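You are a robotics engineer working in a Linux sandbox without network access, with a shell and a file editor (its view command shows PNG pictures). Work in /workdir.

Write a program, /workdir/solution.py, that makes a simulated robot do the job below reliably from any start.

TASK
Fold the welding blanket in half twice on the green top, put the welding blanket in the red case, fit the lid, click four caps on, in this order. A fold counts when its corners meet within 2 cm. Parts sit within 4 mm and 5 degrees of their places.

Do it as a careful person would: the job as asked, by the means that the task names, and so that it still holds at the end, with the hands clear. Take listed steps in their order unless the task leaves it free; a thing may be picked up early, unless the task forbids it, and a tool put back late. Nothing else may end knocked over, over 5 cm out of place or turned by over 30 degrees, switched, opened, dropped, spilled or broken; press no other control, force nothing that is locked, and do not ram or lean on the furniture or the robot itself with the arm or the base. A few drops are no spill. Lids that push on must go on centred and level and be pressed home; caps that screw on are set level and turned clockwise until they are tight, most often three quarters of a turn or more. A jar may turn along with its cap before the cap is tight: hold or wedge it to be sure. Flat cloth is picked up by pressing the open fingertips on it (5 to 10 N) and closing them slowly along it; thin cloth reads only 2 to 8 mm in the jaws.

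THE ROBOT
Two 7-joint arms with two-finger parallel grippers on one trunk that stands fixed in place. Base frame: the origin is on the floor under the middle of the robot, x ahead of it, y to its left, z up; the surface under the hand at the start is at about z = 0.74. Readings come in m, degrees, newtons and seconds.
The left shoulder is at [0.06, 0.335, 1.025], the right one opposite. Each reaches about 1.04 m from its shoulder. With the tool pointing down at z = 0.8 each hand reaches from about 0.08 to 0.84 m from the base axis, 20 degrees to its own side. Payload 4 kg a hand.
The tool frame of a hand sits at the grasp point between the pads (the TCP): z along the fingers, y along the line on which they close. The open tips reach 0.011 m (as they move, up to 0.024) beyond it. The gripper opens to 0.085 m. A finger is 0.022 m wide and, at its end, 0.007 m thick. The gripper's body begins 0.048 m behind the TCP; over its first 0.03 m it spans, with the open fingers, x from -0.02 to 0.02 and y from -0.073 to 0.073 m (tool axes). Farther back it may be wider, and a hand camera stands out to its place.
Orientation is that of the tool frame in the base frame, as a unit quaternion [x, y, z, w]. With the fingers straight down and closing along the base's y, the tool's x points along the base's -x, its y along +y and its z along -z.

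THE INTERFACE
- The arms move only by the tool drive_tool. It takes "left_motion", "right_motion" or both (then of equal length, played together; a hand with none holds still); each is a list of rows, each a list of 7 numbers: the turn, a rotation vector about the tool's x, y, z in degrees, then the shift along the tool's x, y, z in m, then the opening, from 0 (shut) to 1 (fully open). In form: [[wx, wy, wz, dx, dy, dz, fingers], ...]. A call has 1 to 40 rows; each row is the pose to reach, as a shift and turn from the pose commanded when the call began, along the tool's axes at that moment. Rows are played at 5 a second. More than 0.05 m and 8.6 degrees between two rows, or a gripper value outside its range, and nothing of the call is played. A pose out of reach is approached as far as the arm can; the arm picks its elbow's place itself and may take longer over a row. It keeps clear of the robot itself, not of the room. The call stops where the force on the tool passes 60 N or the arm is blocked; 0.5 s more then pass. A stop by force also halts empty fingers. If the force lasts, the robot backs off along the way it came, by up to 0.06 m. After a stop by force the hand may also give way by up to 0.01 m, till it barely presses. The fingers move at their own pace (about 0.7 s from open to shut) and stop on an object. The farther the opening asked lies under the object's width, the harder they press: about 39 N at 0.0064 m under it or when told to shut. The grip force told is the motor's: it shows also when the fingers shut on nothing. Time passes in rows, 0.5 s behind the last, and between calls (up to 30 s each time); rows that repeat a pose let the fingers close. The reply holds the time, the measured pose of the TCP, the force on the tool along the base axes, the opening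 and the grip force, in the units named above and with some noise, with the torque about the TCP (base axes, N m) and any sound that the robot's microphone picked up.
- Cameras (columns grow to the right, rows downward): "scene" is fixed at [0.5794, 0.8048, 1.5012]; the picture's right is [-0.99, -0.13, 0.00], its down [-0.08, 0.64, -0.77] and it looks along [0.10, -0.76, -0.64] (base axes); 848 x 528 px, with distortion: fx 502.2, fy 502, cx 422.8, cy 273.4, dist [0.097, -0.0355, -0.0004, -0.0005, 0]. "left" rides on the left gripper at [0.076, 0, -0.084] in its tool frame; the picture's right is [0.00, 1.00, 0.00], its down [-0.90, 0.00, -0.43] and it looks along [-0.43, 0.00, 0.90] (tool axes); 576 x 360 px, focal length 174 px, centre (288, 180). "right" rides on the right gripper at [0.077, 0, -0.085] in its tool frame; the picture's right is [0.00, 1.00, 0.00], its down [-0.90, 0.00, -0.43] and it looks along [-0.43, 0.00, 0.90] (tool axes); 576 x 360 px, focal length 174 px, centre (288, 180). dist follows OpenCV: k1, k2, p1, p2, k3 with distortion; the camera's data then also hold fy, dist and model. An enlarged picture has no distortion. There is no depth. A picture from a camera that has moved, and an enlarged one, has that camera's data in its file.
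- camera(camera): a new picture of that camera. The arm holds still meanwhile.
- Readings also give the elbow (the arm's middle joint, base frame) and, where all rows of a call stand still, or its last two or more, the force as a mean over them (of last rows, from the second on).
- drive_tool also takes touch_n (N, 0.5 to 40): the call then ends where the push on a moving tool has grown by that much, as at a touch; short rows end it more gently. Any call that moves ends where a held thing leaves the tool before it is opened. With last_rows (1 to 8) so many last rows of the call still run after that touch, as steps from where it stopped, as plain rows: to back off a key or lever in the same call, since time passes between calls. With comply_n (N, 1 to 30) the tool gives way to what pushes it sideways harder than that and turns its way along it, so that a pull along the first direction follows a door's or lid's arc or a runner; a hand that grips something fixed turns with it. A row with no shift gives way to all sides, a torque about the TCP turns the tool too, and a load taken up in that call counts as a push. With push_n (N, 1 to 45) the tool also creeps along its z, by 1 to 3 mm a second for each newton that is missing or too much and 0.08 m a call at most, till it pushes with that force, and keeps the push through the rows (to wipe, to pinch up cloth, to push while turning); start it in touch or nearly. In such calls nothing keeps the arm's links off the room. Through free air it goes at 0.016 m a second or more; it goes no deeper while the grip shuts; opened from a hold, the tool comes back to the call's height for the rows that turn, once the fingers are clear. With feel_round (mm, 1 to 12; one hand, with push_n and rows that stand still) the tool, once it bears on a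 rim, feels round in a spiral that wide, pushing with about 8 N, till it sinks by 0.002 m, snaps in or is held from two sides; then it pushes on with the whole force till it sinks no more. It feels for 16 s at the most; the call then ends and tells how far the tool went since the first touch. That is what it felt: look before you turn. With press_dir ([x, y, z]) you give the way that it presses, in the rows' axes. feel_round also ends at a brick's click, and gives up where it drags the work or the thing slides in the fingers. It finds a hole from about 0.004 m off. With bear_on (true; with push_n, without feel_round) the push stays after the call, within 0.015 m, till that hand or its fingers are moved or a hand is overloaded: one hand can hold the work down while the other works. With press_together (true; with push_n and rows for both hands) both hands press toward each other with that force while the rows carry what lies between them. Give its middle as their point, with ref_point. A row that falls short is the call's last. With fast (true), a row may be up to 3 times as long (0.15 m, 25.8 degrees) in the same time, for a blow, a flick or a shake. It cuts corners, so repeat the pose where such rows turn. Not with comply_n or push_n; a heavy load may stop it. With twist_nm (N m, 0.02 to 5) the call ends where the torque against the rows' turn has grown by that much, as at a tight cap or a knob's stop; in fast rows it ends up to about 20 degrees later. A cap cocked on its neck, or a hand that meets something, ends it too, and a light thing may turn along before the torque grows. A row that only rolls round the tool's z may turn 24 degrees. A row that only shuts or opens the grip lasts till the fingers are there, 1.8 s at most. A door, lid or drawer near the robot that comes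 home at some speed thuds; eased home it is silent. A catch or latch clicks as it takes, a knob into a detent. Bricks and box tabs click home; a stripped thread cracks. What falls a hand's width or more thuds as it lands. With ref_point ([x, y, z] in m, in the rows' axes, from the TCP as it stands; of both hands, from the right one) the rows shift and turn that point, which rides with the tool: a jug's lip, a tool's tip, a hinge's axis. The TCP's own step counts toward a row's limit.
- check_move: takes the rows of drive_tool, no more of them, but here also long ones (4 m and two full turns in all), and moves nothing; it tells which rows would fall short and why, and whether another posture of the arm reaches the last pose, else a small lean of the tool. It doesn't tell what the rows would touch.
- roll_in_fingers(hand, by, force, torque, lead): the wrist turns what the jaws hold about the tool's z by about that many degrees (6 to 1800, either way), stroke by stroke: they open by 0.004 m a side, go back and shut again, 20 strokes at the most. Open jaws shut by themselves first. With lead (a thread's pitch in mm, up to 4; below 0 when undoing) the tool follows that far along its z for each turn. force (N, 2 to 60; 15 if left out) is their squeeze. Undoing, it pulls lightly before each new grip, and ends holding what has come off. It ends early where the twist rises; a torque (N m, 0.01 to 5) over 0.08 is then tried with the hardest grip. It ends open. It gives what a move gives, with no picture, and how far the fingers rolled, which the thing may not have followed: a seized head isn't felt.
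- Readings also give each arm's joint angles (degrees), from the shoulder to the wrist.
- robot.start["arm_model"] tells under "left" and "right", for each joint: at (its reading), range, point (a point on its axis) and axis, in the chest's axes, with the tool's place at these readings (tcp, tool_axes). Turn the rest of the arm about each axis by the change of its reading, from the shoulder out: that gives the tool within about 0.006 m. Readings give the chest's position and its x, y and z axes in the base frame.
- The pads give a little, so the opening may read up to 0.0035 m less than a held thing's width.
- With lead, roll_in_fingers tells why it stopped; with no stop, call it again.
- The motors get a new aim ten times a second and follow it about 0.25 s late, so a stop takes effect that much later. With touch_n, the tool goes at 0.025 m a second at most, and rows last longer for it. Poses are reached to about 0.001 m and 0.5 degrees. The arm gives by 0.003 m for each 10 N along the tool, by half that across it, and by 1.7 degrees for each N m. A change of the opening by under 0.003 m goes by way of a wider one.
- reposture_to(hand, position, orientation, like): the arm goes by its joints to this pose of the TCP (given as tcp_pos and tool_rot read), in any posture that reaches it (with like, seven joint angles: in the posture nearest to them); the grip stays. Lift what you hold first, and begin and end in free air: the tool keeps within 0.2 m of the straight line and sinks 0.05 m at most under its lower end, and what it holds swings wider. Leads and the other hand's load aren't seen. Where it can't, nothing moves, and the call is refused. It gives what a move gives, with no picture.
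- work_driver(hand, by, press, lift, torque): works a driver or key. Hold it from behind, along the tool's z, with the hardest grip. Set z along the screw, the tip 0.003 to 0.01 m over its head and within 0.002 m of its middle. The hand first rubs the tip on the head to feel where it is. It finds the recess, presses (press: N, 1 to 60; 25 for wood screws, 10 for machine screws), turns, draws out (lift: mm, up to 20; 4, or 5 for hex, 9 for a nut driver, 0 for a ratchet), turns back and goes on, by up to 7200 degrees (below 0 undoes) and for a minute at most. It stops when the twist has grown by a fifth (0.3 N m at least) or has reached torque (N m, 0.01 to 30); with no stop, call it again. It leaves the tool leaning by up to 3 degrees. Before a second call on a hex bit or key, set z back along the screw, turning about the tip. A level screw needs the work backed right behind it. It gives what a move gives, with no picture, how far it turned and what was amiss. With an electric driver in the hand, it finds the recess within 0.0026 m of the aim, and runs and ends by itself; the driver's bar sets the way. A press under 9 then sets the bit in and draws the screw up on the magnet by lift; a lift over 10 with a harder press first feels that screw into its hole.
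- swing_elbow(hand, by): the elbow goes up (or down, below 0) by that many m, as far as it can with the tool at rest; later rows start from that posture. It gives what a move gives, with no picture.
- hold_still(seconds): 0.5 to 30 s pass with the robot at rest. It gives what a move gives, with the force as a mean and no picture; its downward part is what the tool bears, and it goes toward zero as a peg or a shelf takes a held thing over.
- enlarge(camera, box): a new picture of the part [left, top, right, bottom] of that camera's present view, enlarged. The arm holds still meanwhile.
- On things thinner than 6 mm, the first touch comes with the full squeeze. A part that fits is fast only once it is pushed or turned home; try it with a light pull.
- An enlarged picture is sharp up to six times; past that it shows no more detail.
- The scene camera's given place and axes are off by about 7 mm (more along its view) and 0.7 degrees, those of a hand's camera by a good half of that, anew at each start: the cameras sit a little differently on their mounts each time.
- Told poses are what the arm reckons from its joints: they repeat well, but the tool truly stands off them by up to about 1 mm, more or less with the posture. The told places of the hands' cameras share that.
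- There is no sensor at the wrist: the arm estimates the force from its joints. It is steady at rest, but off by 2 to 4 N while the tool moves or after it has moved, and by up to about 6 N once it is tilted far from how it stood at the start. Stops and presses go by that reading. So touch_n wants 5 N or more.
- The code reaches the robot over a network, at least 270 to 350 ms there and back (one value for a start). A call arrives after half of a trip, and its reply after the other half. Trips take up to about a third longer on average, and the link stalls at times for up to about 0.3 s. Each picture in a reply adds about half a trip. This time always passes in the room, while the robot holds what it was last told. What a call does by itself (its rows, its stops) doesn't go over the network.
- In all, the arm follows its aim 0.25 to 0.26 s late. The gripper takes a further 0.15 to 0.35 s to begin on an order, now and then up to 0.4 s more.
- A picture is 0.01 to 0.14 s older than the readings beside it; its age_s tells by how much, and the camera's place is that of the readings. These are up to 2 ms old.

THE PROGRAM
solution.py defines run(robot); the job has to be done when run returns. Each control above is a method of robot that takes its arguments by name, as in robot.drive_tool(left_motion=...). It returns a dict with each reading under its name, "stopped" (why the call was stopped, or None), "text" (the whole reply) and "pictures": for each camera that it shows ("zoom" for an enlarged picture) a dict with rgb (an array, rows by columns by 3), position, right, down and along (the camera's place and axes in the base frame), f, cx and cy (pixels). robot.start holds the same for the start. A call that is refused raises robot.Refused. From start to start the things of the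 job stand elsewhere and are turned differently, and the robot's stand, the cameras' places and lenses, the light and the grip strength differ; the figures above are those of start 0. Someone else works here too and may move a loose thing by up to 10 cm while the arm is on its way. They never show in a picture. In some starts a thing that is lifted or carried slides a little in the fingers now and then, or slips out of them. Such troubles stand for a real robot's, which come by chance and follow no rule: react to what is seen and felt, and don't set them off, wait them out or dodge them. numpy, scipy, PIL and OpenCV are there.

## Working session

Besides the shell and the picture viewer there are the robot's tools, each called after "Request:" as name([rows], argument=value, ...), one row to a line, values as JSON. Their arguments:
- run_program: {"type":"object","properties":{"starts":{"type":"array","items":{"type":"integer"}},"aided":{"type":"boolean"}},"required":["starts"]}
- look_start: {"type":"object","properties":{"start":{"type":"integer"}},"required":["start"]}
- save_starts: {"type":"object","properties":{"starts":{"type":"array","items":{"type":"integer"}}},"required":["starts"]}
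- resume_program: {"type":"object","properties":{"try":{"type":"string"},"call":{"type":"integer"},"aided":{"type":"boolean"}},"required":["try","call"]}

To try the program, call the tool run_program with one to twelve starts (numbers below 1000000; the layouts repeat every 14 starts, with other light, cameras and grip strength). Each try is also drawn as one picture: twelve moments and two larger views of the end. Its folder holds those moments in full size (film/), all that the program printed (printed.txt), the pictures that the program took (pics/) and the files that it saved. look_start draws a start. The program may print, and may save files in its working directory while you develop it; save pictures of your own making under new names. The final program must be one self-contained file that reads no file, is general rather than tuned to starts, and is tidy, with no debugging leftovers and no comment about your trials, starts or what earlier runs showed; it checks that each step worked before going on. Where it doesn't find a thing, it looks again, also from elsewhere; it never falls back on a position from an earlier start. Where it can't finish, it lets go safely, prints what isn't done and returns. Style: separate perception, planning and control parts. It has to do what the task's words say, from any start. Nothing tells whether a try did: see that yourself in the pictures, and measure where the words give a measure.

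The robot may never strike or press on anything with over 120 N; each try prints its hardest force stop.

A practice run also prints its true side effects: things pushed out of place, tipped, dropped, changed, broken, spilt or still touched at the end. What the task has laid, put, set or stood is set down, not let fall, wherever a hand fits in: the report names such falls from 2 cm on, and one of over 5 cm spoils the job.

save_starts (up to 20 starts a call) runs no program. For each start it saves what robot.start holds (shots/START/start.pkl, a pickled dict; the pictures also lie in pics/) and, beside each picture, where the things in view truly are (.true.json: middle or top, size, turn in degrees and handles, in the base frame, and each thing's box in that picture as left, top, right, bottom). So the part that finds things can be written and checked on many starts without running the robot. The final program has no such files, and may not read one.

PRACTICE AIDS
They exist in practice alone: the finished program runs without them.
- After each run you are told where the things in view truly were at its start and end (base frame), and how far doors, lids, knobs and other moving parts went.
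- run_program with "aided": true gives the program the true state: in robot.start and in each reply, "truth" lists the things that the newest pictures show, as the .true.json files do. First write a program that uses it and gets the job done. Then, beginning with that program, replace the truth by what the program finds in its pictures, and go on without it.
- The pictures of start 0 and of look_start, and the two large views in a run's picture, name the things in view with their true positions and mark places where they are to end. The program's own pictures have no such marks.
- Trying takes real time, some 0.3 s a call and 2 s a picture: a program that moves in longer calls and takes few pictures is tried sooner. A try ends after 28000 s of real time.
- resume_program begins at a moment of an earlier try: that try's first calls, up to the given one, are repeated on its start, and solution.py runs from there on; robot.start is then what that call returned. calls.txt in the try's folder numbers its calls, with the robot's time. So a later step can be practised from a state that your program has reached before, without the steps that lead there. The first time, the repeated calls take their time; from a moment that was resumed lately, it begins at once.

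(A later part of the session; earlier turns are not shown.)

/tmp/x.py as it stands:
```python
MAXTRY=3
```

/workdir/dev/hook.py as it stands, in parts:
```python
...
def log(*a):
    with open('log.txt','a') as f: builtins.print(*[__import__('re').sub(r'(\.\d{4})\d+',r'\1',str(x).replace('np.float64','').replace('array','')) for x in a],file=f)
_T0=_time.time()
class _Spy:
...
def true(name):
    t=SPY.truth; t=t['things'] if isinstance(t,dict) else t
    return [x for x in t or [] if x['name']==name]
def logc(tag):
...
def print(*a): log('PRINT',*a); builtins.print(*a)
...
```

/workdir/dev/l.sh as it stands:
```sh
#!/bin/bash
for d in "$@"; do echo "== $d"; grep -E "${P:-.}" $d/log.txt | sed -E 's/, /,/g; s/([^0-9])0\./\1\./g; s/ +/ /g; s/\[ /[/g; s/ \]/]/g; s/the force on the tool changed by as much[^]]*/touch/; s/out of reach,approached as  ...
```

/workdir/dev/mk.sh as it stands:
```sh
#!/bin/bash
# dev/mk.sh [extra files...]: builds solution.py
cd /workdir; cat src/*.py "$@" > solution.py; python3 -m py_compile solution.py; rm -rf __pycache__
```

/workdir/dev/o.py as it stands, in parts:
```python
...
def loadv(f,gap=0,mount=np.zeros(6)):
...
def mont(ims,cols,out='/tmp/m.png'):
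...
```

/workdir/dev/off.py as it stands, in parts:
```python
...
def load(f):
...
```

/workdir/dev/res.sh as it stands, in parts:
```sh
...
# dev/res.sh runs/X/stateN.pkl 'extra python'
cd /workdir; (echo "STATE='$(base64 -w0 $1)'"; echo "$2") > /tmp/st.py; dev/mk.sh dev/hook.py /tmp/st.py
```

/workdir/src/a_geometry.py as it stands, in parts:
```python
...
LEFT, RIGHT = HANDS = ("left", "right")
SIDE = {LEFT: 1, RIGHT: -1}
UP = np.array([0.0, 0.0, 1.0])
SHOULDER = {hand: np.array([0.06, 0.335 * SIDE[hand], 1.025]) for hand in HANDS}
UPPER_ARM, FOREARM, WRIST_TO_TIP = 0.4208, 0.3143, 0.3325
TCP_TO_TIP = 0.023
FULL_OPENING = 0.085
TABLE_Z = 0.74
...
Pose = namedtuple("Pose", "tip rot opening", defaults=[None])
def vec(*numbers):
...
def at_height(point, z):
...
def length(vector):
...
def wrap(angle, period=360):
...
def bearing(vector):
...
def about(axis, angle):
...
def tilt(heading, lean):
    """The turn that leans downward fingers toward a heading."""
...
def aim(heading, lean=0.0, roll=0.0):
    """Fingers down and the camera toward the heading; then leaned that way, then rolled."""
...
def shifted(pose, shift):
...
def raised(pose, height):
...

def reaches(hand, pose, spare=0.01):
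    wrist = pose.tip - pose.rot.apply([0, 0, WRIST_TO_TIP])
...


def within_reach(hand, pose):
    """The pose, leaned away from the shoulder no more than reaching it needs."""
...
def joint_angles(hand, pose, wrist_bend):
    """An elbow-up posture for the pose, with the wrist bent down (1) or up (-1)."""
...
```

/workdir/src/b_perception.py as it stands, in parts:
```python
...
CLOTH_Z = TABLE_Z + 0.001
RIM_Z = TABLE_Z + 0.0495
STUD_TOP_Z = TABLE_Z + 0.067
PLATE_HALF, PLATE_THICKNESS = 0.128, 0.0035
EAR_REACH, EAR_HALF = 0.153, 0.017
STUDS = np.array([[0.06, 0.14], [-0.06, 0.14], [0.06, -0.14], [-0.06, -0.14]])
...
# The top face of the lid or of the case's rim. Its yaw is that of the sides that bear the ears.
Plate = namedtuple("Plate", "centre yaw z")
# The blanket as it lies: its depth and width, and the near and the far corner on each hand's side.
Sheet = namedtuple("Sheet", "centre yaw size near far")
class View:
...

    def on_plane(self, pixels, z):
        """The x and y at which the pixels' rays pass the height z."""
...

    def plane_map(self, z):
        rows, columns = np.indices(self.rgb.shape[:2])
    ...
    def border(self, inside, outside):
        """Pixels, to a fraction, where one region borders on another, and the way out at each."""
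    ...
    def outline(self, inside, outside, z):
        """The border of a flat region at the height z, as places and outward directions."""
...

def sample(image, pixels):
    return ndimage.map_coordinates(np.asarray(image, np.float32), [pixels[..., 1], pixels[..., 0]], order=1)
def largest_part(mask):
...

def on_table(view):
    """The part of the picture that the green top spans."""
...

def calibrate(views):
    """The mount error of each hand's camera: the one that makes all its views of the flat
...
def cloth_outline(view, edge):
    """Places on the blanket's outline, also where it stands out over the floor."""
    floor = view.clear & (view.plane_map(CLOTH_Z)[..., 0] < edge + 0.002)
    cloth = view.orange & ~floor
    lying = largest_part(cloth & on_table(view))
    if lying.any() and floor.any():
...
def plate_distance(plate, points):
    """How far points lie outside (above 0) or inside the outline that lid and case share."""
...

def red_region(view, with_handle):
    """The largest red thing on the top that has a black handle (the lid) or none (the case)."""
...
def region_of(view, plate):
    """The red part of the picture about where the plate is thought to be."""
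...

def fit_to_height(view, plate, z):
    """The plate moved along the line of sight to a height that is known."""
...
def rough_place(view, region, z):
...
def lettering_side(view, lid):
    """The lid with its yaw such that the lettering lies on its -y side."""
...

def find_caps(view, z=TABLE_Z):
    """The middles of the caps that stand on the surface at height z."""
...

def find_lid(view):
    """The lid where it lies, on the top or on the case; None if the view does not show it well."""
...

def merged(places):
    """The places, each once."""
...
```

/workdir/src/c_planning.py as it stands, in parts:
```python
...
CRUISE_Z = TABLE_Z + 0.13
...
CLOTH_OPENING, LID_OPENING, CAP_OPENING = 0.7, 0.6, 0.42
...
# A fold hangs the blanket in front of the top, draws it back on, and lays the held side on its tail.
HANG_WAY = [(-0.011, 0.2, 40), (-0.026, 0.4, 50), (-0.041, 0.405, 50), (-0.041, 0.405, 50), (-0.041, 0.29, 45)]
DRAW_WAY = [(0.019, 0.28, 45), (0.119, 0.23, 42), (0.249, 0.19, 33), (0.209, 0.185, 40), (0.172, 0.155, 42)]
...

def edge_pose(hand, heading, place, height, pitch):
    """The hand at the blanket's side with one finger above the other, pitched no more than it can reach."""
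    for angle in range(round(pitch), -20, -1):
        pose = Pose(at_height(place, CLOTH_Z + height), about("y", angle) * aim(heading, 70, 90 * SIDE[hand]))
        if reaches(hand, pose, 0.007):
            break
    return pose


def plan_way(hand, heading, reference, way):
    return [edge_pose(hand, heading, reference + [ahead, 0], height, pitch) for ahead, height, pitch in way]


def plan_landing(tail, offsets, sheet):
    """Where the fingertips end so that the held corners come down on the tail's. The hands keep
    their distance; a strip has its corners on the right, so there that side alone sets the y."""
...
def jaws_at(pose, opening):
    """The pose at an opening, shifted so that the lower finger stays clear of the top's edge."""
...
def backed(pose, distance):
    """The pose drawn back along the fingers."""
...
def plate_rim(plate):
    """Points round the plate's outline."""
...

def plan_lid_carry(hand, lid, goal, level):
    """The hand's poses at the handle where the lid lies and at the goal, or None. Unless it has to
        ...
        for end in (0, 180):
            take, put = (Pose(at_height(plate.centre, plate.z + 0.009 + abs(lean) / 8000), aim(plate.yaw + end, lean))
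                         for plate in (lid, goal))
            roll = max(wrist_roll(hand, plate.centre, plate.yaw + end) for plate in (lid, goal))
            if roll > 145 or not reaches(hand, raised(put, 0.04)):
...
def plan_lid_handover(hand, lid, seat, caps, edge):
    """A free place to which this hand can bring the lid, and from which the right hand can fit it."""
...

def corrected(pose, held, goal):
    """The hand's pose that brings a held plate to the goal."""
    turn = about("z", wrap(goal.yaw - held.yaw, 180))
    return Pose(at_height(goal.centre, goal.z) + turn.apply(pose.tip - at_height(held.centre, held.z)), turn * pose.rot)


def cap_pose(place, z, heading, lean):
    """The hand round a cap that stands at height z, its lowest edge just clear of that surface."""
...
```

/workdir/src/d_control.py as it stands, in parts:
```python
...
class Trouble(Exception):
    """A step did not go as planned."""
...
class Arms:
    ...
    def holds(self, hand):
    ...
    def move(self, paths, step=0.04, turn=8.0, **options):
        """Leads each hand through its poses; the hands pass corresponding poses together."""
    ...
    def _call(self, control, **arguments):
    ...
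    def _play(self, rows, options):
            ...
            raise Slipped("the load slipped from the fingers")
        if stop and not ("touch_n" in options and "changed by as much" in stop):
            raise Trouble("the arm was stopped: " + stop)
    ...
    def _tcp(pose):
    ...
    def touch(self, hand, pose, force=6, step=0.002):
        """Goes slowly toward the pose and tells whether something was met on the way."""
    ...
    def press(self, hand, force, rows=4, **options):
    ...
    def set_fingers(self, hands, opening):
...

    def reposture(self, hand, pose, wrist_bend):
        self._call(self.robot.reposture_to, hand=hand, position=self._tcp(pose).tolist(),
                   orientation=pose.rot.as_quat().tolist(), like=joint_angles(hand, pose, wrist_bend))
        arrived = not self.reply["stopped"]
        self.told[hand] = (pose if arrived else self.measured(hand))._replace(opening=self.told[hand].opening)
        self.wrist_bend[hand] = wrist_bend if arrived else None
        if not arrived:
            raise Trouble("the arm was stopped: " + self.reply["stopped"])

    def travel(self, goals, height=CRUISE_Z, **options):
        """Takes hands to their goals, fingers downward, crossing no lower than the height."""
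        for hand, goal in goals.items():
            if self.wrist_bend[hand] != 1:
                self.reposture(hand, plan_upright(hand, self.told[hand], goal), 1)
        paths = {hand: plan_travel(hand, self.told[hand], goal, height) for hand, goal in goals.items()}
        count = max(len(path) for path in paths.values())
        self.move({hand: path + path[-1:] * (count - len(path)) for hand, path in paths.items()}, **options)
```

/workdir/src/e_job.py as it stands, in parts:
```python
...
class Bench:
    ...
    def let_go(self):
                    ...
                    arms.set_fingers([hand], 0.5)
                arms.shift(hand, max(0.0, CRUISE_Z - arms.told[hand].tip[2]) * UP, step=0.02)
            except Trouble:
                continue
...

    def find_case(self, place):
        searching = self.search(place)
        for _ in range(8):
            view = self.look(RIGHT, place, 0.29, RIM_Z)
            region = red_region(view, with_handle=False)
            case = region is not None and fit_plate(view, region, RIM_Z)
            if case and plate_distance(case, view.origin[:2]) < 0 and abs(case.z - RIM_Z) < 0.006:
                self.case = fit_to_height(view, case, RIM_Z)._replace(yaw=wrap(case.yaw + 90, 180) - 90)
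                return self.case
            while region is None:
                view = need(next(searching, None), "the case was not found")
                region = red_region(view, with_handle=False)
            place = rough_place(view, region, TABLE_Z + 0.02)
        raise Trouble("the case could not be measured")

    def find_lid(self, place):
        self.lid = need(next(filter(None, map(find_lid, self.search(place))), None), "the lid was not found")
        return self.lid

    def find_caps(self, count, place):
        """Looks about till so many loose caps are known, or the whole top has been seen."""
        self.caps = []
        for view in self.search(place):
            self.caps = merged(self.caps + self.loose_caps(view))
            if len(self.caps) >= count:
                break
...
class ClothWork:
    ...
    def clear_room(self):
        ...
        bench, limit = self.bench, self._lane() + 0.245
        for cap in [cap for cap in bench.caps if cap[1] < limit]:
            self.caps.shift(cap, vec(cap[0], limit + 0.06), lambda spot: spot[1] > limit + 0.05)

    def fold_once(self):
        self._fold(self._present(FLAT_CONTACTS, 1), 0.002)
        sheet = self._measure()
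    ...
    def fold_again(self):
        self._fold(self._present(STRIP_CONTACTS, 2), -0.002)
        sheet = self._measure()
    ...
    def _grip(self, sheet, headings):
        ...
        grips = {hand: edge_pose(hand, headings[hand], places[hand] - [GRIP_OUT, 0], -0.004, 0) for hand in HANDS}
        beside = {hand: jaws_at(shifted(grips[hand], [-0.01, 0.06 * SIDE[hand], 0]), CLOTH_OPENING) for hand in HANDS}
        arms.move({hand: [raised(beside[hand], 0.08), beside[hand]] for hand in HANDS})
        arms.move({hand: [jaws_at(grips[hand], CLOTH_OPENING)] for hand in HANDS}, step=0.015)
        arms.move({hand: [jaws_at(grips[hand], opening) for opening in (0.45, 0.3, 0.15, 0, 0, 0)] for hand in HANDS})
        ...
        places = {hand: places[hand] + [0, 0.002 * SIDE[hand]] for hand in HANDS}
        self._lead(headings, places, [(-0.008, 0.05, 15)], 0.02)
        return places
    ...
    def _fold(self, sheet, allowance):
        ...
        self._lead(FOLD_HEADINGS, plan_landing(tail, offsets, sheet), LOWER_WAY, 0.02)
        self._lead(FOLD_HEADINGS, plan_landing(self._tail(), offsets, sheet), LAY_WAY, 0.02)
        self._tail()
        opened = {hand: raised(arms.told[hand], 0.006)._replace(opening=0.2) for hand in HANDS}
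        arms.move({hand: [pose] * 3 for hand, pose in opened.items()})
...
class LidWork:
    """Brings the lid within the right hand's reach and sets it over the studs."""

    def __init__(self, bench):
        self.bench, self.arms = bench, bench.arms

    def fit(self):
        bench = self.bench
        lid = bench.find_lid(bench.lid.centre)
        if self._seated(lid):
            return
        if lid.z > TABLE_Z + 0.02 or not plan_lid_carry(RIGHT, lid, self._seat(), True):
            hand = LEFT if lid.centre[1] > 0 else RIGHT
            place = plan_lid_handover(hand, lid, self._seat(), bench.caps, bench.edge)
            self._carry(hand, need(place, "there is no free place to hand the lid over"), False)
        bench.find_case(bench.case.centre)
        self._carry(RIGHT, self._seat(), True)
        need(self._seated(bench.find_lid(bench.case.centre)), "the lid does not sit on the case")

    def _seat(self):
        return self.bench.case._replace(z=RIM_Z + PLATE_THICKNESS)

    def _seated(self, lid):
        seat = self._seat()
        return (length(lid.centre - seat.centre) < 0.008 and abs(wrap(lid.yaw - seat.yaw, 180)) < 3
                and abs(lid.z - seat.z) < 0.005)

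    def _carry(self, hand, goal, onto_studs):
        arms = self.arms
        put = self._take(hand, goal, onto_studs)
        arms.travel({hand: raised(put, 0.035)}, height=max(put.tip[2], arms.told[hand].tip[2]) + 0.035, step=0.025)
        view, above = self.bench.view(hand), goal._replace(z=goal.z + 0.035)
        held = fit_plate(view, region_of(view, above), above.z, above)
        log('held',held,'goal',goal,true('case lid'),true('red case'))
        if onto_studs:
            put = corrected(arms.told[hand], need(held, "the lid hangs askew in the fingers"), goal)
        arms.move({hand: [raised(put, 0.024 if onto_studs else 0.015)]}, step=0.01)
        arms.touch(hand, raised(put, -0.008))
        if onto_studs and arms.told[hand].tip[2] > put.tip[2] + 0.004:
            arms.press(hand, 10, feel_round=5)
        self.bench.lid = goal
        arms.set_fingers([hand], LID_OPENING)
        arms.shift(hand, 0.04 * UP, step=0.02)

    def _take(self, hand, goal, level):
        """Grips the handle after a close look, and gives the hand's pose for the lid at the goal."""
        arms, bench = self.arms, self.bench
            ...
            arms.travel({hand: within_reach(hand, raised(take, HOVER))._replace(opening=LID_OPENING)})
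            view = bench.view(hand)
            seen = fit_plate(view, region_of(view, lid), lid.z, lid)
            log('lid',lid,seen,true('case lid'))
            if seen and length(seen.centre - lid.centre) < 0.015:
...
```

```bash
cd /workdir && W=280 dev/l.sh runs/031_start8 | sed -n '/CLOTH hang/,$p' | grep -v -E 'camera|rest<|look<' | sed -E "s/'name': '[a-z ]*',//; s/'size': [^]]*\],//; s/[()]//g; s/ J\[[^]]*\]//g"; ls runs/031_start8/pics/*png | tail -14
```

```text
CLOTH hang [[.771,-.575,1.025],[.787,-.57,1.009],[.78,-.57,1.014],[.771,-.568,1.022]] top 1.025 open .09 [7,8,23,12,15,20]
134 [stow<go] t=307.2 r=462 l [.6582 -.3995 .8031] F[1.4,-5.6,.6] w.0039 g38 | r [.6682 -.5455 .8026] F[-3.9,7.1,1.8] w.0036 g38
135 [set_fingers<stow<go] t=309.3 r=468 l [.6575 -.3997 .8029] F[1.0,.6,1.4] w.0169 g0 | r [.6682 -.5457 .8028] F[-3.3,-2.4,1.3] w.0177 g0
136 [stow<go] t=312.7 r=469 l [.6103 -.3588 .894] F[2.0,.7,.5] w.0169 g0 | r [.6184 -.5811 .9032] F[-.7,.0,1.7] w.0177 g0
137 [stow<go] t=317.1 r=471 l [.5102 .1809 .9407] F[.8,.0,.6] w.0169 g0
138 [reposture<travel<rest] t=324.6 r=475 l [.5799 .5506 .9793] F[-.2,-1.0,.1] w.0169 g0
140 [reposture<travel<look] t=333.4 r=480 r [.5802 -.6106 .9517] F[.8,.1,.3] w.0177 g0
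CLOTH stowed [[.627,-.574,.748],[.634,-.571,.745],[.634,-.57,.747],[.622,-.568,.747]] top .769 open .26 [7,2,8,12,8,12]
STEP 5 fit the lid after call 142
146 [travel<_take<_carry] t=344.9 r=489 l [.7659 .3073 .8125] F[-.1,-.9,1.0] w.0512 g0
lid Platecentre=[.7658,.3076],yaw=190.0063,z=.7419 Platecentre=[.7653,.3074],yaw=190.0106,z=.7419 [{'centre': [.765,.308,.758],'yaw': -170.0,'tilt': 0,'foot_top_z': [.74,.776],'handles': [[.765,.308,.767]]}]
148 [travel<_take<_carry] t=346.9 r=491 l [.7648 .3075 .7868] F[-.7,-.9,.5] w.0512 g0
149 [touch<_take<_carry] t=349.1 r=492 l [.7646 .3073 .7518] F[.5,-.3,1.4] w.0512 g0
150 [set_fingers<_take<_carry] t=350.9 r=493 l [.7645 .3079 .7523] F[-.3,-.1,1.1] w.0161 g38
151 [travel<_carry<fit] t=356.7 r=499 l [.6998 -.0202 .7884] F[-.1,.4,-1.3] w.0161 g37
held None goal Platecentre=[.7 ,-.02],yaw=-90.2974,z=.7434 [{'centre': [.699,-.018,.793],'yaw': -90.0,'tilt': 9,'foot_top_z': [.753,.834],'handles': [[.7,-.016,.802]]}] [{'name': 'red case','centre': [.715,-.485,.773],'size': [.25
153 [_carry<fit<go] t=358.5 r=501 l [.7002 -.0194 .7705] F[.9,-1.0,1.6] w.0161 g38
154 [touch<_carry<fit] t=361.7 r=503 l [.6991 -.0186 .7526] F[.2,-.9,.3] w.0161 g38 !! ["stopped in row 12 left hand: touch]
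155 [set_fingers<_carry<fit] t=363.5 r=505 l [.6994 -.0198 .7526] F[.2,.0,.5] w.0512 g0
156 [shift<_carry<fit] t=364.7 r=505 l [.6997 -.019 .7925] F[2.0,.4,-.7] w.0512 g0
160 [travel<_take<_carry] t=377.1 r=513 r [.6997 -.0205 .811] F[-1.2,-.9,-.7] w.0512 g0
lid Platecentre=[.7 ,-.02],yaw=-90.2974,z=.7434 Platecentre=[.6973,-.0145],yaw=-90.7059,z=.7439 [{'centre': [.699,-.016,.758],'yaw': -90.0,'tilt': 0,'foot_top_z': [.74,.776],'handles': [[.699,-.016,.767]]}]
162 [travel<_take<_carry] t=379.1 r=514 r [.6968 -.0149 .7861] F[-.2,1.0,.3] w.0507 g0
163 [touch<_take<_carry] t=381.3 r=515 r [.6967 -.0153 .7511] F[-.8,2.1,.6] w.0512 g0
164 [set_fingers<_take<_carry] t=383.1 r=517 r [.6969 -.0154 .7516] F[-2.0,1.4,.7] w.0161 g38
165 [travel<_carry<fit] t=386.7 r=520 r [.703 -.1755 .8356] F[-1.3,1.3,.1] w.0 g30 !! ['stopped in row 15 right hand: the held thing left the tool; the commanded pose is now the measured one']
PRINT Trying to fit the lid: the load slipped from the fingers.
166 [shift<let_go] t=387.7 r=520 l [.4496 .5518 .9708] F[-.2,.2,.7] w.0 g30
167 [shift<let_go] t=388.9 r=521 r [.7027 -.1735 .871] F[-.5,-.2,.3] w.0 g30
STEP 5 fit the lid after call 167
172 [travel<_take<_carry] t=400.9 r=529 r [.7008 -.1007 .813] F[-.8,-.6,.7] w.0515 g0
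lid Platecentre=[.7015,-.1031],yaw=269.2284,z=.7432 Platecentre=[.7028,-.1024],yaw=269.2496,z=.7436 [{'centre': [.704,-.104,.758],'yaw': -90.0,'tilt': 0,'foot_top_z': [.74,.776],'handles': [[.704,-.104,.767]]}]
174 [travel<_take<_carry] t=402.8 r=530 r [.7014 -.0999 .7875] F[.2,-.1,.3] w.0515 g0
175 [touch<_take<_carry] t=405.0 r=532 r [.7021 -.1 .7527] F[-.2,1.7,1.7] w.0515 g0
176 [set_fingers<_take<_carry] t=407.0 r=534 r [.7022 -.1 .7527] F[.6,.8,.2] w.0161 g38
177 [travel<_carry<fit] t=409.6 r=536 r [.7046 -.1606 .837] F[-.5,-1.5,2.0] w.0 g31 !! ['stopped in row 9 right hand: the held thing left the tool; the commanded pose is now the measured one']
PRINT Trying to fit the lid: the load slipped from the fingers.
178 [shift<let_go] t=410.6 r=536 l [.4494 .552 .9708] F[.8,-.9,1.4] w.0 g30
179 [shift<let_go] t=411.8 r=537 r [.7036 -.1578 .8703] F[-1.8,.1,1.3] w.0 g31
STEP 5 fit the lid after call 179
184 [travel<_take<_carry] t=423.7 r=544 r [.6965 -.0982 .8124] F[-.6,.0,1.3] w.0515 g0
lid Platecentre=[.6969,-.1009],yaw=269.0223,z=.7433 Platecentre=[.6972,-.1004],yaw=269.0398,z=.7435 [{'centre': [.699,-.102,.758],'yaw': -91.0,'tilt': 0,'foot_top_z': [.74,.776],'handles': [[.699,-.102,.767]]}]
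186 [travel<_take<_carry] t=425.6 r=546 r [.6959 -.0978 .787] F[-1.9,-.5,.4] w.0515 g0
187 [touch<_take<_carry] t=427.8 r=547 r [.6962 -.0975 .752] F[-1.0,-1.3,1.7] w.0515 g0
188 [set_fingers<_take<_carry] t=430.0 r=549 r [.6961 -.0975 .7528] F[-1.9,.3,.7] w.0161 g38
189 [travel<_carry<fit] t=436.2 r=554 r [.7147 -.4818 .8363] F[-.4,.9,-2.9] w.0161 g37
held Platecentre=[.7088,-.4833],yaw=-90.6390,z=.8310 goal Platecentre=[.7146,-.4837],yaw=-90.2831,z=.7929 [{'centre': [.715,-.486,.841],'yaw': -90.0,'tilt': 0,'foot_top_z': [.822,.86],'handles': [[.715,-.486,.85]]}] [{'nam
191 [_carry<fit<go] t=438.2 r=556 r [.7205 -.4816 .821] F[-2.3,-1.5,-3.2] w.0161 g38
192 [touch<_carry<fit] t=439.8 r=557 r [.7213 -.482 .82] F[-.5,.9,-.1] w.0161 g38 !! ["stopped in row 4 right hand: touch]
193 [press<_carry<fit] t=446.9 r=567 r [.7159 -.4798 .8046] F[-2.9,-.5,-.2] w.0161 g38 !! ['the right tool went since the first touch: [-.0049,.0022,-.0153]','stopped in row 4 right hand: it sank and bears again,or is held from two sides; the commanded
PRINT Trying to fit the lid: the arm was stopped: stopped in row 4 right hand: it sank and bears again,or is held from two sides; the commanded pose is now the measured one.
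194 [shift<let_go] t=447.9 r=568 l [.4496 .5518 .9708] F[.2,.9,.6] w.0 g31
195 [touch<let_go] t=449.2 r=569 r [.7159 -.4799 .8047] F[-2.5,-.6,-1.5] w.0161 g38 !! ["stopped in row 2 right hand: touch]
196 [set_fingers<let_go] t=451.0 r=572 r [.7159 -.4799 .8047] F[-.9,1.0,-.8] w.0421 g0
197 [shift<let_go] t=452.6 r=573 r [.7159 -.4797 .8699] F[.0,2.0,.3] w.0421 g0
198 [travel<rest] t=456.4 r=575 r [.4499 -.5498 .9793] F[1.7,-.1,-.6] w.0 g30
PRINT Not done: fit the lid,click the caps on.
runs/031_start8/pics/164_right.png
runs/031_start8/pics/175_right.png
runs/031_start8/pics/179_left.png
runs/031_start8/pics/181_left.png
runs/031_start8/pics/186_left.png
runs/031_start8/pics/194_right.png
runs/031_start8/pics/196_right.png
runs/031_start8/pics/205_right.png
runs/031_start8/pics/207_right.png
runs/031_start8/pics/209_right.png
runs/031_start8/pics/218_right.png
runs/031_start8/pics/220_right.png
runs/031_start8/pics/222_right.png
runs/031_start8/pics/228_right.png
```

```bash
cd /workdir && python3 - <<'EOF'
exec(open('/workdir/dev/o.py').read())
st=pickle.load(open('runs/031_start8/state28.pkl','rb')); ims=[]; print(st['mounts'])
for n,h,g in(('228_right','right',Plate(vec(.7146,-.4837),-90.3,.828)),('186_left','left',Plate(vec(.7,-.02),-90.3,.7785))):
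    v=loadv(f'runs/031_start8/pics/{n}.png',.016,st['mounts'][h]); im=v.rgb[:,:,::-1].astype(np.uint8).copy()
    for u in v.border(region_of(v,g),v.green)[0]: cv2.circle(im,tuple(np.round(u).astype(int)),0,(255,255,0),1)
    ims.append(im)
for n in('175_right','164_right'): ims.append(cv2.imread(f'runs/031_start8/pics/{n}.png'))
mont(ims,2)
EOF
```

```text
{'left': array([-0.0059, -0.0014,  0.002 ,  0.0036, -0.0042,  0.0023]), 'right': array([ 0.0082, -0.002 ,  0.0089,  0.0008,  0.0015, -0.0011])}
```

View /tmp/m.png

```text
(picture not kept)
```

```bash
cd /workdir && python3 - <<'EOF'
def sub(s,a,b):
    assert s.count(a)==1,(s.count(a),a); return s.replace(a,b)
def cut(s,a,b,new):
    i=s.index(a); j=s.index(b,i); return s[:i]+new+s[j:]
open('dev/ed.py','w').write('''def sub(s,a,b):
    assert s.count(a)==1,(s.count(a),a); return s.replace(a,b)
def cut(s,a,b,new):
    i=s.index(a); j=s.index(b,i); return s[:i]+new+s[j:]
''')
p='src/b_perception.py'; s=open(p).read()
s=sub(s,'Plate = namedtuple("Plate", "centre yaw z")','Plate = namedtuple("Plate", "centre yaw z tilt", defaults=[Rotation.identity()])')
s=cut(s,'    def on_plane(self, pixels, z):','    def plane_map','''    def rays(self, pixels):
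        return (np.asarray(pixels, float) - self.middle) / self.focal @ self.axes[:, :2].T + self.axes[:, 2]

    def on_plane(self, pixels, z):
        return ray_hits(self.origin, self.rays(pixels), z)

''')
s=sub(s,'def sample(image','''def ray_hits(origin, rays, z):
    """The x and y at which downward rays pass the height z."""
    return origin[:2] + rays[..., :2] * (z - origin[2]) / np.minimum(rays[..., 2:], -1e-3)


def sample(image''')
s=sub(s,'''    floor = view.clear & (view.plane_map(CLOTH_Z)[..., 0] < edge + 0.002)
''','''    ahead = view.plane_map(CLOTH_Z)[..., 0] - edge
    floor = view.clear & (ahead < 0.002)
''')
s=sub(s,"largest_part(cloth & on_table(view))","largest_part(cloth & on_table(view) & (ahead < 0.5))")
s=cut(s,'def red_region(view','def fit_to_height','''def red_things(view):
    """The red regions that stand on the top, the largest first."""
    labels, _ = ndimage.label(ndimage.binary_opening(view.red))
    table = on_table(view)
    regions = [ndimage.binary_fill_holes(labels == label)
               for label in 1 + np.flatnonzero(np.bincount(labels.ravel())[1:] > 2000)]
    return sorted((region for region in regions if table[region].mean() > 0.4), key=np.sum, reverse=True)


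def find_handle(view, region):
    """The pixel in the middle of the black handle on a red region and the handle's yaw, or None."""
    black = region & ~view.red & ~view.orange & (view.light < 0.75 * np.median(view.light[region]))
    labels, count = ndimage.label(ndimage.binary_opening(black))
    for label in range(1, count + 1):
        pixels = np.argwhere(labels == label)[:, ::-1]
        spread, axes = np.linalg.eigh(np.cov(view.on_plane(pixels, TABLE_Z + HANDLE_HEIGHT).T))
        short, long = np.sqrt(12 * np.abs(spread))
        if 0.06 < long < 0.17 and 0.01 < short < 0.55 * long:
            return pixels.mean(0), bearing(axes[:, 1])
    return None


def region_of(view, plate):
    """The red part of the picture about where the plate is thought to be."""
    near = plate_distance(plate, view.plane_map(plate.z)) < 0.04
    return ndimage.binary_fill_holes(ndimage.binary_opening(view.red & near) | (near & ~view.clear)) & view.clear


def outline_gaps(view, plate, pixels):
    """How far the pixels lie off the plate's outline, measured in the plate's plane."""
    middle, level = at_height(plate.centre, plate.z), plate.tilt.inv()
    return plate_distance(plate, ray_hits(middle + level.apply(view.origin - middle), level.apply(view.rays(pixels)), plate.z))


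def fit_plate(view, region, guesses, may_tilt=True, beside=None):
    """The plate whose outline is the region's, or None. A known plate beside or under it may
    account for a part of that outline."""
    pixels, _ = view.border(region, view.clear & ~view.red & ~region)
    if len(pixels) < 100:
        return None

    def plate_of(state):
        return Plate(state[:2], 400 * state[2], state[3], Rotation.from_rotvec([*(8 * may_tilt * state[4:]), 0]))

    def gaps(state, z):
        return np.concatenate([outline_gaps(view, plate_of(state), pixels), 0.1 * (state[3:] - [z, 0, 0])])

    def settled(guess):
        state = vec(*guess.centre, guess.yaw / 400, guess.z, *guess.tilt.as_rotvec()[:2] / 8)
        for scale in (0.005, 0.0007):
            fit = least_squares(gaps, state, loss="cauchy", f_scale=scale, args=(guess.z,), max_nfev=40)
            state = fit.x
        return fit

    plate = plate_of(max(map(settled, guesses), key=lambda fit: np.sum(np.abs(fit.fun) < 0.0015)).x)
    own = np.abs(outline_gaps(view, plate, pixels)) < 0.003
    other = beside is not None and np.abs(outline_gaps(view, beside, pixels)) < 0.02
    return plate if own.mean() > 0.35 and (own | other).mean() > 0.8 else None


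def refit_lid(view, lid, case):
    """The lid measured anew near where it is thought to be, or None."""
    return fit_plate(view, region_of(view, lid), [lid], beside=case)


def find_lid(view, case):
    """The lid where it lies: on the top, on the case or leaning on it. None if the view does not show it well."""
    for region in red_things(view):
        handle = find_handle(view, region)
        if handle:
            heights = np.linspace(TABLE_Z, STUD_TOP_Z, 5) + PLATE_THICKNESS
            guesses = [Plate(view.on_plane(handle[0], z + 0.7 * HANDLE_HEIGHT), handle[1], z) for z in heights]
            lid = fit_plate(view, region, guesses, beside=case)
            return lid and lettering_side(view, lid)
    return None


def case_region(view):
    return next((region for region in red_things(view) if not find_handle(view, region)), None)


def fit_case(view, region):
    """The open case in a view from above its inside, or None."""
    centre, _, yaw = cv2.minAreaRect(view.plane_map(RIM_Z)[region].astype(np.float32))
    case = fit_plate(view, region, [Plate(vec(*centre), yaw + extra, RIM_Z) for extra in (0, 45, 90, 135)], False)
    if not case or plate_distance(case, view.origin[:2]) > 0 or abs(case.z - RIM_Z) > 0.008:
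        return None
    return fit_to_height(view, case, RIM_Z)._replace(yaw=wrap(case.yaw + 90, 180) - 90)


''')
s=cut(s,'def find_lid(view):','def merged','')
s=sub(s,"PLATE_HALF, PLATE_THICKNESS = 0.128, 0.0035","PLATE_HALF, PLATE_THICKNESS, HANDLE_HEIGHT = 0.128, 0.0035, 0.033")
open(p,'w').write(s)

p='src/c_planning.py'; s=open(p).read()
s=cut(s,'def edge_pose','def plan_way','''def edge_pose(hand, heading, place, height, pitch):
    """The hand at the blanket's side with one finger above the other. It is pitched less where
    the arm would not reach, and turned further inward where the elbow would not bend so far."""
    for _ in range(70):
        pose = Pose(at_height(place, CLOTH_Z + height), about("y", pitch) * aim(heading, 70, 90 * SIDE[hand]))
        if arm_span(hand, pose) < LEAST_SPAN:
            heading -= SIDE[hand]
        elif not reaches(hand, pose, 0.007):
            pitch -= 1
        else:
            break
    return pose


''')
s=cut(s,'def corrected','def cap_pose','''def corrected(pose, held, goal):
    """The hand's pose that brings a held plate, level, to the goal."""
    turn = about("z", wrap(goal.yaw - held.yaw, 180)) * held.tilt.inv()
    return Pose(at_height(goal.centre, goal.z) + turn.apply(pose.tip - at_height(held.centre, held.z)), turn * pose.rot)


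''')
s=sub(s,'''            take, put = (Pose(at_height(plate.centre, plate.z + 0.009 + abs(lean) / 8000), aim(plate.yaw + end, lean))
                         for plate in (lid, goal))
''','''            take, put = (handle_pose(plate, end, lean) for plate in (lid, goal))
''')
s=sub(s,'def plan_lid_carry','''def handle_pose(lid, end, lean):
    """The hand on the handle, its pads over the lid's middle, leaning along the handle."""
    grip = at_height(lid.centre, lid.z) + lid.tilt.apply(0.024 * UP)
    return backed(Pose(grip, lid.tilt * aim(lid.yaw + end, lean)), -0.016)


def plan_lid_carry''')
open(p,'w').write(s)

p='src/a_geometry.py'; s=open(p).read()
s=cut(s,'def reaches','def within_reach','''def arm_span(hand, pose):
    """The distance from the shoulder to the wrist."""
    return length(pose.tip - pose.rot.apply([0, 0, WRIST_TO_TIP]) - SHOULDER[hand])


def reaches(hand, pose, spare=0.01):
    return arm_span(hand, pose) < UPPER_ARM + FOREARM - spare


''')
s=sub(s,"TCP_TO_TIP = 0.023\n","LEAST_SPAN = 0.26\nTCP_TO_TIP = 0.023\n")
open(p,'w').write(s)

p='src/d_control.py'; s=open(p).read()
s=sub(s,'''        if stop and not ("touch_n" in options and "changed by as much" in stop):''','''        if stop and "feel_round" not in options and not ("touch_n" in options and "changed by as much" in stop):''')
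s=cut(s,'    def reposture(self','        arrived = ','''    def reposture(self, hand, pose, wrist_bend):
        """Takes the arm by its joints to the pose, if need be by way of a place further out."""
        for detour in (0.0, 0.05, 0.1, 0.16):
            try:
                self._reposture(hand, within_reach(hand, shifted(pose, [0, detour * SIDE[hand], detour / 2])), wrist_bend)
            except Trouble:
                continue
            if detour:
                self.move({hand: [pose]})
            return
        raise Trouble("the arm found no way to its posture")

    def _reposture(self, hand, pose, wrist_bend):
        self._call(self.robot.reposture_to, hand=hand, position=self._tcp(pose).tolist(),
                   orientation=pose.rot.as_quat().tolist(), like=joint_angles(hand, pose, wrist_bend))
''')
open(p,'w').write(s)

p='src/e_job.py'; s=open(p).read()
s=cut(s,'    def find_case(self','    def find_caps','''    def find_case(self, place):
        """Measures the open case from above, and gives that view."""
        searching = self.search(place)
        for _ in range(6):
            view = self.look(RIGHT, place, 0.29, RIM_Z)
            region = case_region(view)
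            known = self.case and region_of(view, self.case)
            for part in (region, known):
                case = part is not None and part.any() and fit_case(view, part)
                if case:
                    self.case = case
                    return view
            while region is None:
                view = need(next(searching, None), "the case was not found")
                region = case_region(view)
            place = rough_place(view, region, TABLE_Z + 0.02)
        raise Trouble("the case could not be measured")

    def find_lid(self, place):
        seen = (find_lid(view, self.case) for view in self.search(place))
        self.lid = need(next(filter(None, seen), None), "the lid was not found")
        log('found lid',self.lid,true('case lid'))
        return self.lid

''')
s=sub(s,'''        for cap in [cap for cap in bench.caps if cap[1] < limit]:
            self.caps.shift(cap, vec(cap[0], limit + 0.06), lambda spot: spot[1] > limit + 0.05)
''','''        for _ in range(6):
            if len(bench.caps) < len(STUDS):
                bench.find_caps(len(STUDS), vec(bench.edge + 0.1, limit + 0.05))
            cap = next((cap for cap in bench.caps if cap[1] < limit), None)
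            if cap is None:
                return
            self.caps.shift(cap, vec(cap[0], limit + 0.06), lambda spot: spot[1] > limit + 0.05)
        raise Trouble("a cap is still in the way")
''')
s=sub(s,"FLAT_CONTACTS, 1), 0.002)","FLAT_CONTACTS, 1), 0.005)"); s=sub(s,"STRIP_CONTACTS, 2), -0.002)","STRIP_CONTACTS, 2), 0.007)")
s=cut(s,"        beside = {hand: jaws_at(","        arms.move({hand: [jaws_at(grips[hand], CLOTH","""        ways = {hand: plan_way(hand, headings[hand], places[hand] + [0, 0.06 * SIDE[hand]], BESIDE_WAY) for hand in HANDS}
        arms.move({hand: [jaws_at(pose, CLOTH_OPENING) for pose in way] for hand, way in ways.items()})
""")
s=sub(s,"[(-0.008, 0.05, 15)]","LIFT_WAY")
s=sub(s,"LAY_WAY, 0.02)\n        self._tail()\n","LAY_WAY, 0.02)\n")
s=cut(s,'''    def fit(self):
        bench = self.bench
        lid = bench.find_lid''','    def _take(self, hand, goal, level)','''    def fit(self):
        bench = self.bench
        lid = bench.find_lid(bench.lid.centre)
        if self._seated(lid):
            return
        if self._on_case(lid) and not self.case_in_doubt and plan_lid_carry(RIGHT, lid, self._seat(), True):
            self.case_in_doubt = False
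        else:
            if self._on_case(lid) or not plan_lid_carry(RIGHT, lid, self._seat(), True):
                hand = LEFT if lid.centre[1] > 0 else RIGHT
                place = plan_lid_handover(hand, lid, self._seat(), bench.caps, bench.edge)
                self._carry(hand, need(place, "there is no free place to hand the lid over"), False)
            bench.find_case(bench.case.centre)
            self.case_in_doubt = False
        self._carry(RIGHT, self._seat(), True)
        need(self._seated(bench.find_lid(bench.case.centre)), "the lid does not sit on the case")

    def _seat(self):
        return self.bench.case._replace(z=RIM_Z + PLATE_THICKNESS)

    def _on_case(self, lid):
        return plate_distance(self.bench.case, plate_rim(lid)).min() < -0.003

    def _seated(self, lid):
        seat = self._seat()
        return (length(lid.centre - seat.centre) < 0.008 and abs(wrap(lid.yaw - seat.yaw, 180)) < 3
                and abs(lid.z - seat.z) < 0.006 and np.degrees(lid.tilt.magnitude()) < 2)

    def _carry(self, hand, goal, onto_studs):
        arms, bench = self.arms, self.bench
        put = self._take(hand, goal, onto_studs)
        try:
            arms.travel({hand: raised(put, 0.04)}, height=max(put.tip[2], arms.told[hand].tip[2]) + 0.04, step=0.025)
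        finally:
            bench.lid = goal._replace(centre=arms.told[hand].tip[:2])
        held = refit_lid(bench.view(hand), goal._replace(z=goal.z + 0.04), bench.case)
        log('held',held,true('case lid')); log('goal',goal,true('red case'))
        need(arms.holds(hand), "the lid slipped from the fingers")
        if held and reaches(hand, raised(corrected(arms.told[hand], held, goal), 0.025), 0.004):
            put = corrected(arms.told[hand], held, goal)
        arms.move({hand: [raised(put, 0.025 if onto_studs else 0.015)]}, step=0.01, turn=4)
        self.case_in_doubt = onto_studs
        arms.touch(hand, raised(put, -0.008))
        if onto_studs and arms.told[hand].tip[2] > put.tip[2] + 0.005:
            arms.press(hand, 10, feel_round=6)
        arms.set_fingers([hand], LID_OPENING)
        arms.move({hand: [backed(arms.told[hand], 0.04)]}, step=0.02)

''')
s=sub(s,'''        if self._on_case(lid) and not self.case_in_doubt and plan_lid_carry(RIGHT, lid, self._seat(), True):
            self.case_in_doubt = False
        else:
            if self._on_case(lid) or not plan_lid_carry(RIGHT, lid, self._seat(), True):
                hand = LEFT if lid.centre[1] > 0 else RIGHT
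                place = plan_lid_handover(hand, lid, self._seat(), bench.caps, bench.edge)
                self._carry(hand, need(place, "there is no free place to hand the lid over"), False)
            bench.find_case(bench.case.centre)
            self.case_in_doubt = False
''','''        if (self._on_case(lid) and self.case_in_doubt) or not plan_lid_carry(RIGHT, lid, self._seat(), True):
            hand = LEFT if lid.centre[1] > 0 else RIGHT
            place = plan_lid_handover(hand, lid, self._seat(), bench.caps, bench.edge)
            self._carry(hand, need(place, "there is no free place to hand the lid over"), False)
        if not self._on_case(bench.lid):
            bench.find_case(bench.case.centre)
''')
s=sub(s,'''studs."""

    def __init__(self, bench):
        self.bench, self.arms = bench, bench.arms

    def fit(self):
        bench = self.bench
        lid =''','''studs."""

    def __init__(self, bench):
        self.bench, self.arms = bench, bench.arms
        self.case_in_doubt = False

    def fit(self):
        bench = self.bench
        lid =''')
s=sub(s,'''            view = bench.view(hand)
            seen = fit_plate(view, region_of(view, lid), lid.z, lid)
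            log('lid',lid,seen,true('case lid'))''','''            seen = refit_lid(bench.view(hand), lid, bench.case)
            log('lid',seen,true('case lid'))''')
s=sub(s,'''                arms.shift(hand, max(0.0, CRUISE_Z - arms.told[hand].tip[2]) * UP, step=0.02)
''','''                if arms.told[hand].tip[2] < CRUISE_Z:
                    above = arms.told[hand]._replace(tip=at_height(arms.told[hand].tip, CRUISE_Z))
                    arms.move({hand: [within_reach(hand, above)]}, step=0.02)
''')
open(p,'w').write(s)

p='dev/hook.py'; s=open(p).read()
s=sub(s,"_T0=_time.time()","Plate.__repr__=lambda p:f'P({p.centre} {p.yaw:.1f} z{p.z:.4f} t{p.tilt.as_rotvec(degrees=True)[:2].round(1)})'\nSheet.__repr__=lambda p:f'Sheet({p.size} near {p.near[LEFT]} {p.near[RIGHT]} far {p.far[LEFT]} {p.far[RIGHT]})'\nclass _T(dict):\n    def __repr__(s): return f\"T({s.get('centre')} {s.get('yaw')} t{s.get('tilt')} {s.get('foot_top_z')})\"\n_T0=_time.time()")
s=sub(s,"return [x for x in t or []","return [_T(x) for x in t or []")
open(p,'w').write(s)

exec(open('/workdir/dev/o.py').read())
Plate.__repr__=lambda p:f'P({p.centre} {p.yaw:.1f} z{p.z:.4f} t{p.tilt.as_rotvec(degrees=True)[:2].round(1)})'
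st=pickle.load(open('runs/031_start8/state28.pkl','rb')); case=Plate(*st['case'][1:])
for n,h,g in(('228_right','right',Plate(vec(.7146,-.4837),-90.3,.828)),('186_left','left',Plate(vec(.7,-.02),-90.3,.7785))):
    t=time.time(); print(refit_lid(loadv(f'runs/031_start8/pics/{n}.png',.016,st['mounts'][h]),g,case),time.time()-t)
for n in('179_left','205_right','218_right','175_right','194_right','207_right'):
    t=time.time(); v=loadv(f'runs/031_start8/pics/{n}.png',0,st['mounts'][n[4:]]); r=case_region(v); print(n,find_lid(v,case),r is not None and fit_case(v,r),time.time()-t)
for n,g in(('181_left',Plate(vec(.765,.31),190,.7435)),('196_right',Plate(vec(.7,-.02),-90,.7435)),('209_right',Plate(vec(.7,-.1),-90,.7435))):
    print(refit_lid(loadv(f'runs/031_start8/pics/{n}.png',.051,st['mounts'][n[4:]]),g,case))
EOF
sed -i 's/^HANG_WAY = /BESIDE_WAY = [(0.0, 0.12, 3), (-0.0215, 0.07, 0), (-0.0215, 0.03, 0), (-0.0215, -0.004, 0)]\nLIFT_WAY = [(-0.008, 0.05, 15)]\nHANG_WAY = /' src/c_planning.py; echo "MAXTRY=6" > /tmp/x.py; dev/mk.sh dev/hook.py /tmp/x.py
```

```text
P([ 0.7164 -0.4834] -90.6 z0.8269 t[0.  1.2]) 0.12036943435668945
P([ 0.6995 -0.0198] -90.8 z0.7778 t[-9.7  0.6]) 0.11407136917114258
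179_left P([0.7659 0.3077] -170.0 z0.7420 t[-0.2  0.2]) False 0.1971573829650879
205_right None None 0.43686819076538086
218_right None None 0.4497792720794678
175_right None None 0.3050966262817383
194_right None None 0.27773618698120117
207_right P([ 0.7049 -0.1018] 269.2 z0.7438 t[0.1 0.2]) None 0.434323787689209
P([0.7653 0.3079] 190.0 z0.7422 t[-0.3  0.2])
P([ 0.6964 -0.0143] -90.8 z0.7442 t[-0.4 -0.5])
P([ 0.7019 -0.1022] -90.9 z0.7440 t[-0.4 -0.5])
```

```bash
cd /workdir && cat >> dev/o.py <<'EOF'
Plate.__repr__=lambda p:f'P({p.centre} {p.yaw:.1f} z{p.z:.4f} t{p.tilt.as_rotvec(degrees=True)[:2].round(1)})'
def state(run):
    fs=sorted(glob.glob(f'/workdir/runs/{run}/state*.pkl'),key=lambda f:int(f.split('state')[-1][:-4])); st=pickle.load(open(fs[-1],'rb'))
    return {a:(Plate(*v[1:]) if isinstance(v,tuple) and v and isinstance(v[0],str) else v) for a,v in st.items()}
def pic(run,n,gap=0):
    f=glob.glob(f'/workdir/runs/{run}/pics/{n:03d}_*.png')[0]; h=f[:-4].split('_')[-1]
    return loadv(f,gap,state(run)['mounts'].get(h,state(run)['mounts']['right']))
EOF
python3 - <<'EOF'
exec(open('dev/ed.py').read())
p='src/b_perception.py'; s=open(p).read()
s=cut(s,'def on_table(view)','def calibrate','''def hull_of(mask):
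    hull = np.zeros(mask.shape, np.uint8)
    if mask.any():
        cv2.fillConvexPoly(hull, cv2.convexHull(cv2.findNonZero(mask.astype(np.uint8))), 1)
    return hull > 0


def filled(view, mask):
    """The region with what it encloses, alone or together with the fingers."""
    return ndimage.binary_fill_holes(mask | (hull_of(mask) & ~view.clear)) & view.clear & ~view.green


def on_table(view):
    """The part of the picture that the green top spans."""
    labels, _ = ndimage.label(ndimage.binary_opening(view.green, iterations=2))
    return hull_of((labels > 0) & (np.bincount(labels.ravel())[labels] > 300))


''')
s=sub(s,'''    regions = [ndimage.binary_fill_holes(labels == label)
               for label in 1''','''    regions = [filled(view, labels == label) for label in 1''')
s=sub(s,"ndimage.binary_fill_holes(ndimage.binary_opening(view.red & near) | (near & ~view.clear)) & view.clear","filled(view, ndimage.binary_opening(view.red & near))")
open(p,'w').write(s)
exec(open('/workdir/dev/o.py').read())
R='031_start8'; case=state(R)['case']
for n in(179,205,218,175,194,207):
    t=time.time(); v=pic(R,n); r=case_region(v); print(n,find_lid(v,case),r is not None and fit_case(v,r),time.time()-t)
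print(refit_lid(pic(R,228,.016),Plate(vec(.7146,-.4837),-90.3,.828),case))
EOF
dev/mk.sh dev/hook.py /tmp/x.py
```

```text
179 P([0.7659 0.3077] -170.0 z0.7420 t[-0.2  0.2]) False 0.18660426139831543
205 P([ 0.7017 -0.1031] 269.2 z0.7432 t[-0.   0.2]) None 0.42331743240356445
218 P([ 0.6971 -0.1009] 269.0 z0.7433 t[0.1 0.2]) None 0.3716728687286377
175 None P([ 0.7147 -0.4841] -90.3 z0.7895 t[0. 0.]) 0.2579526901245117
194 None P([ 0.7147 -0.4841] -90.3 z0.7895 t[0. 0.]) 0.292982816696167
207 P([ 0.7049 -0.1018] 269.2 z0.7438 t[0.1 0.2]) P([ 0.7146 -0.4838] -90.3 z0.7895 t[0. 0.]) 0.472944974899292
P([ 0.7164 -0.4834] -90.6 z0.8269 t[0.  1.2])
```

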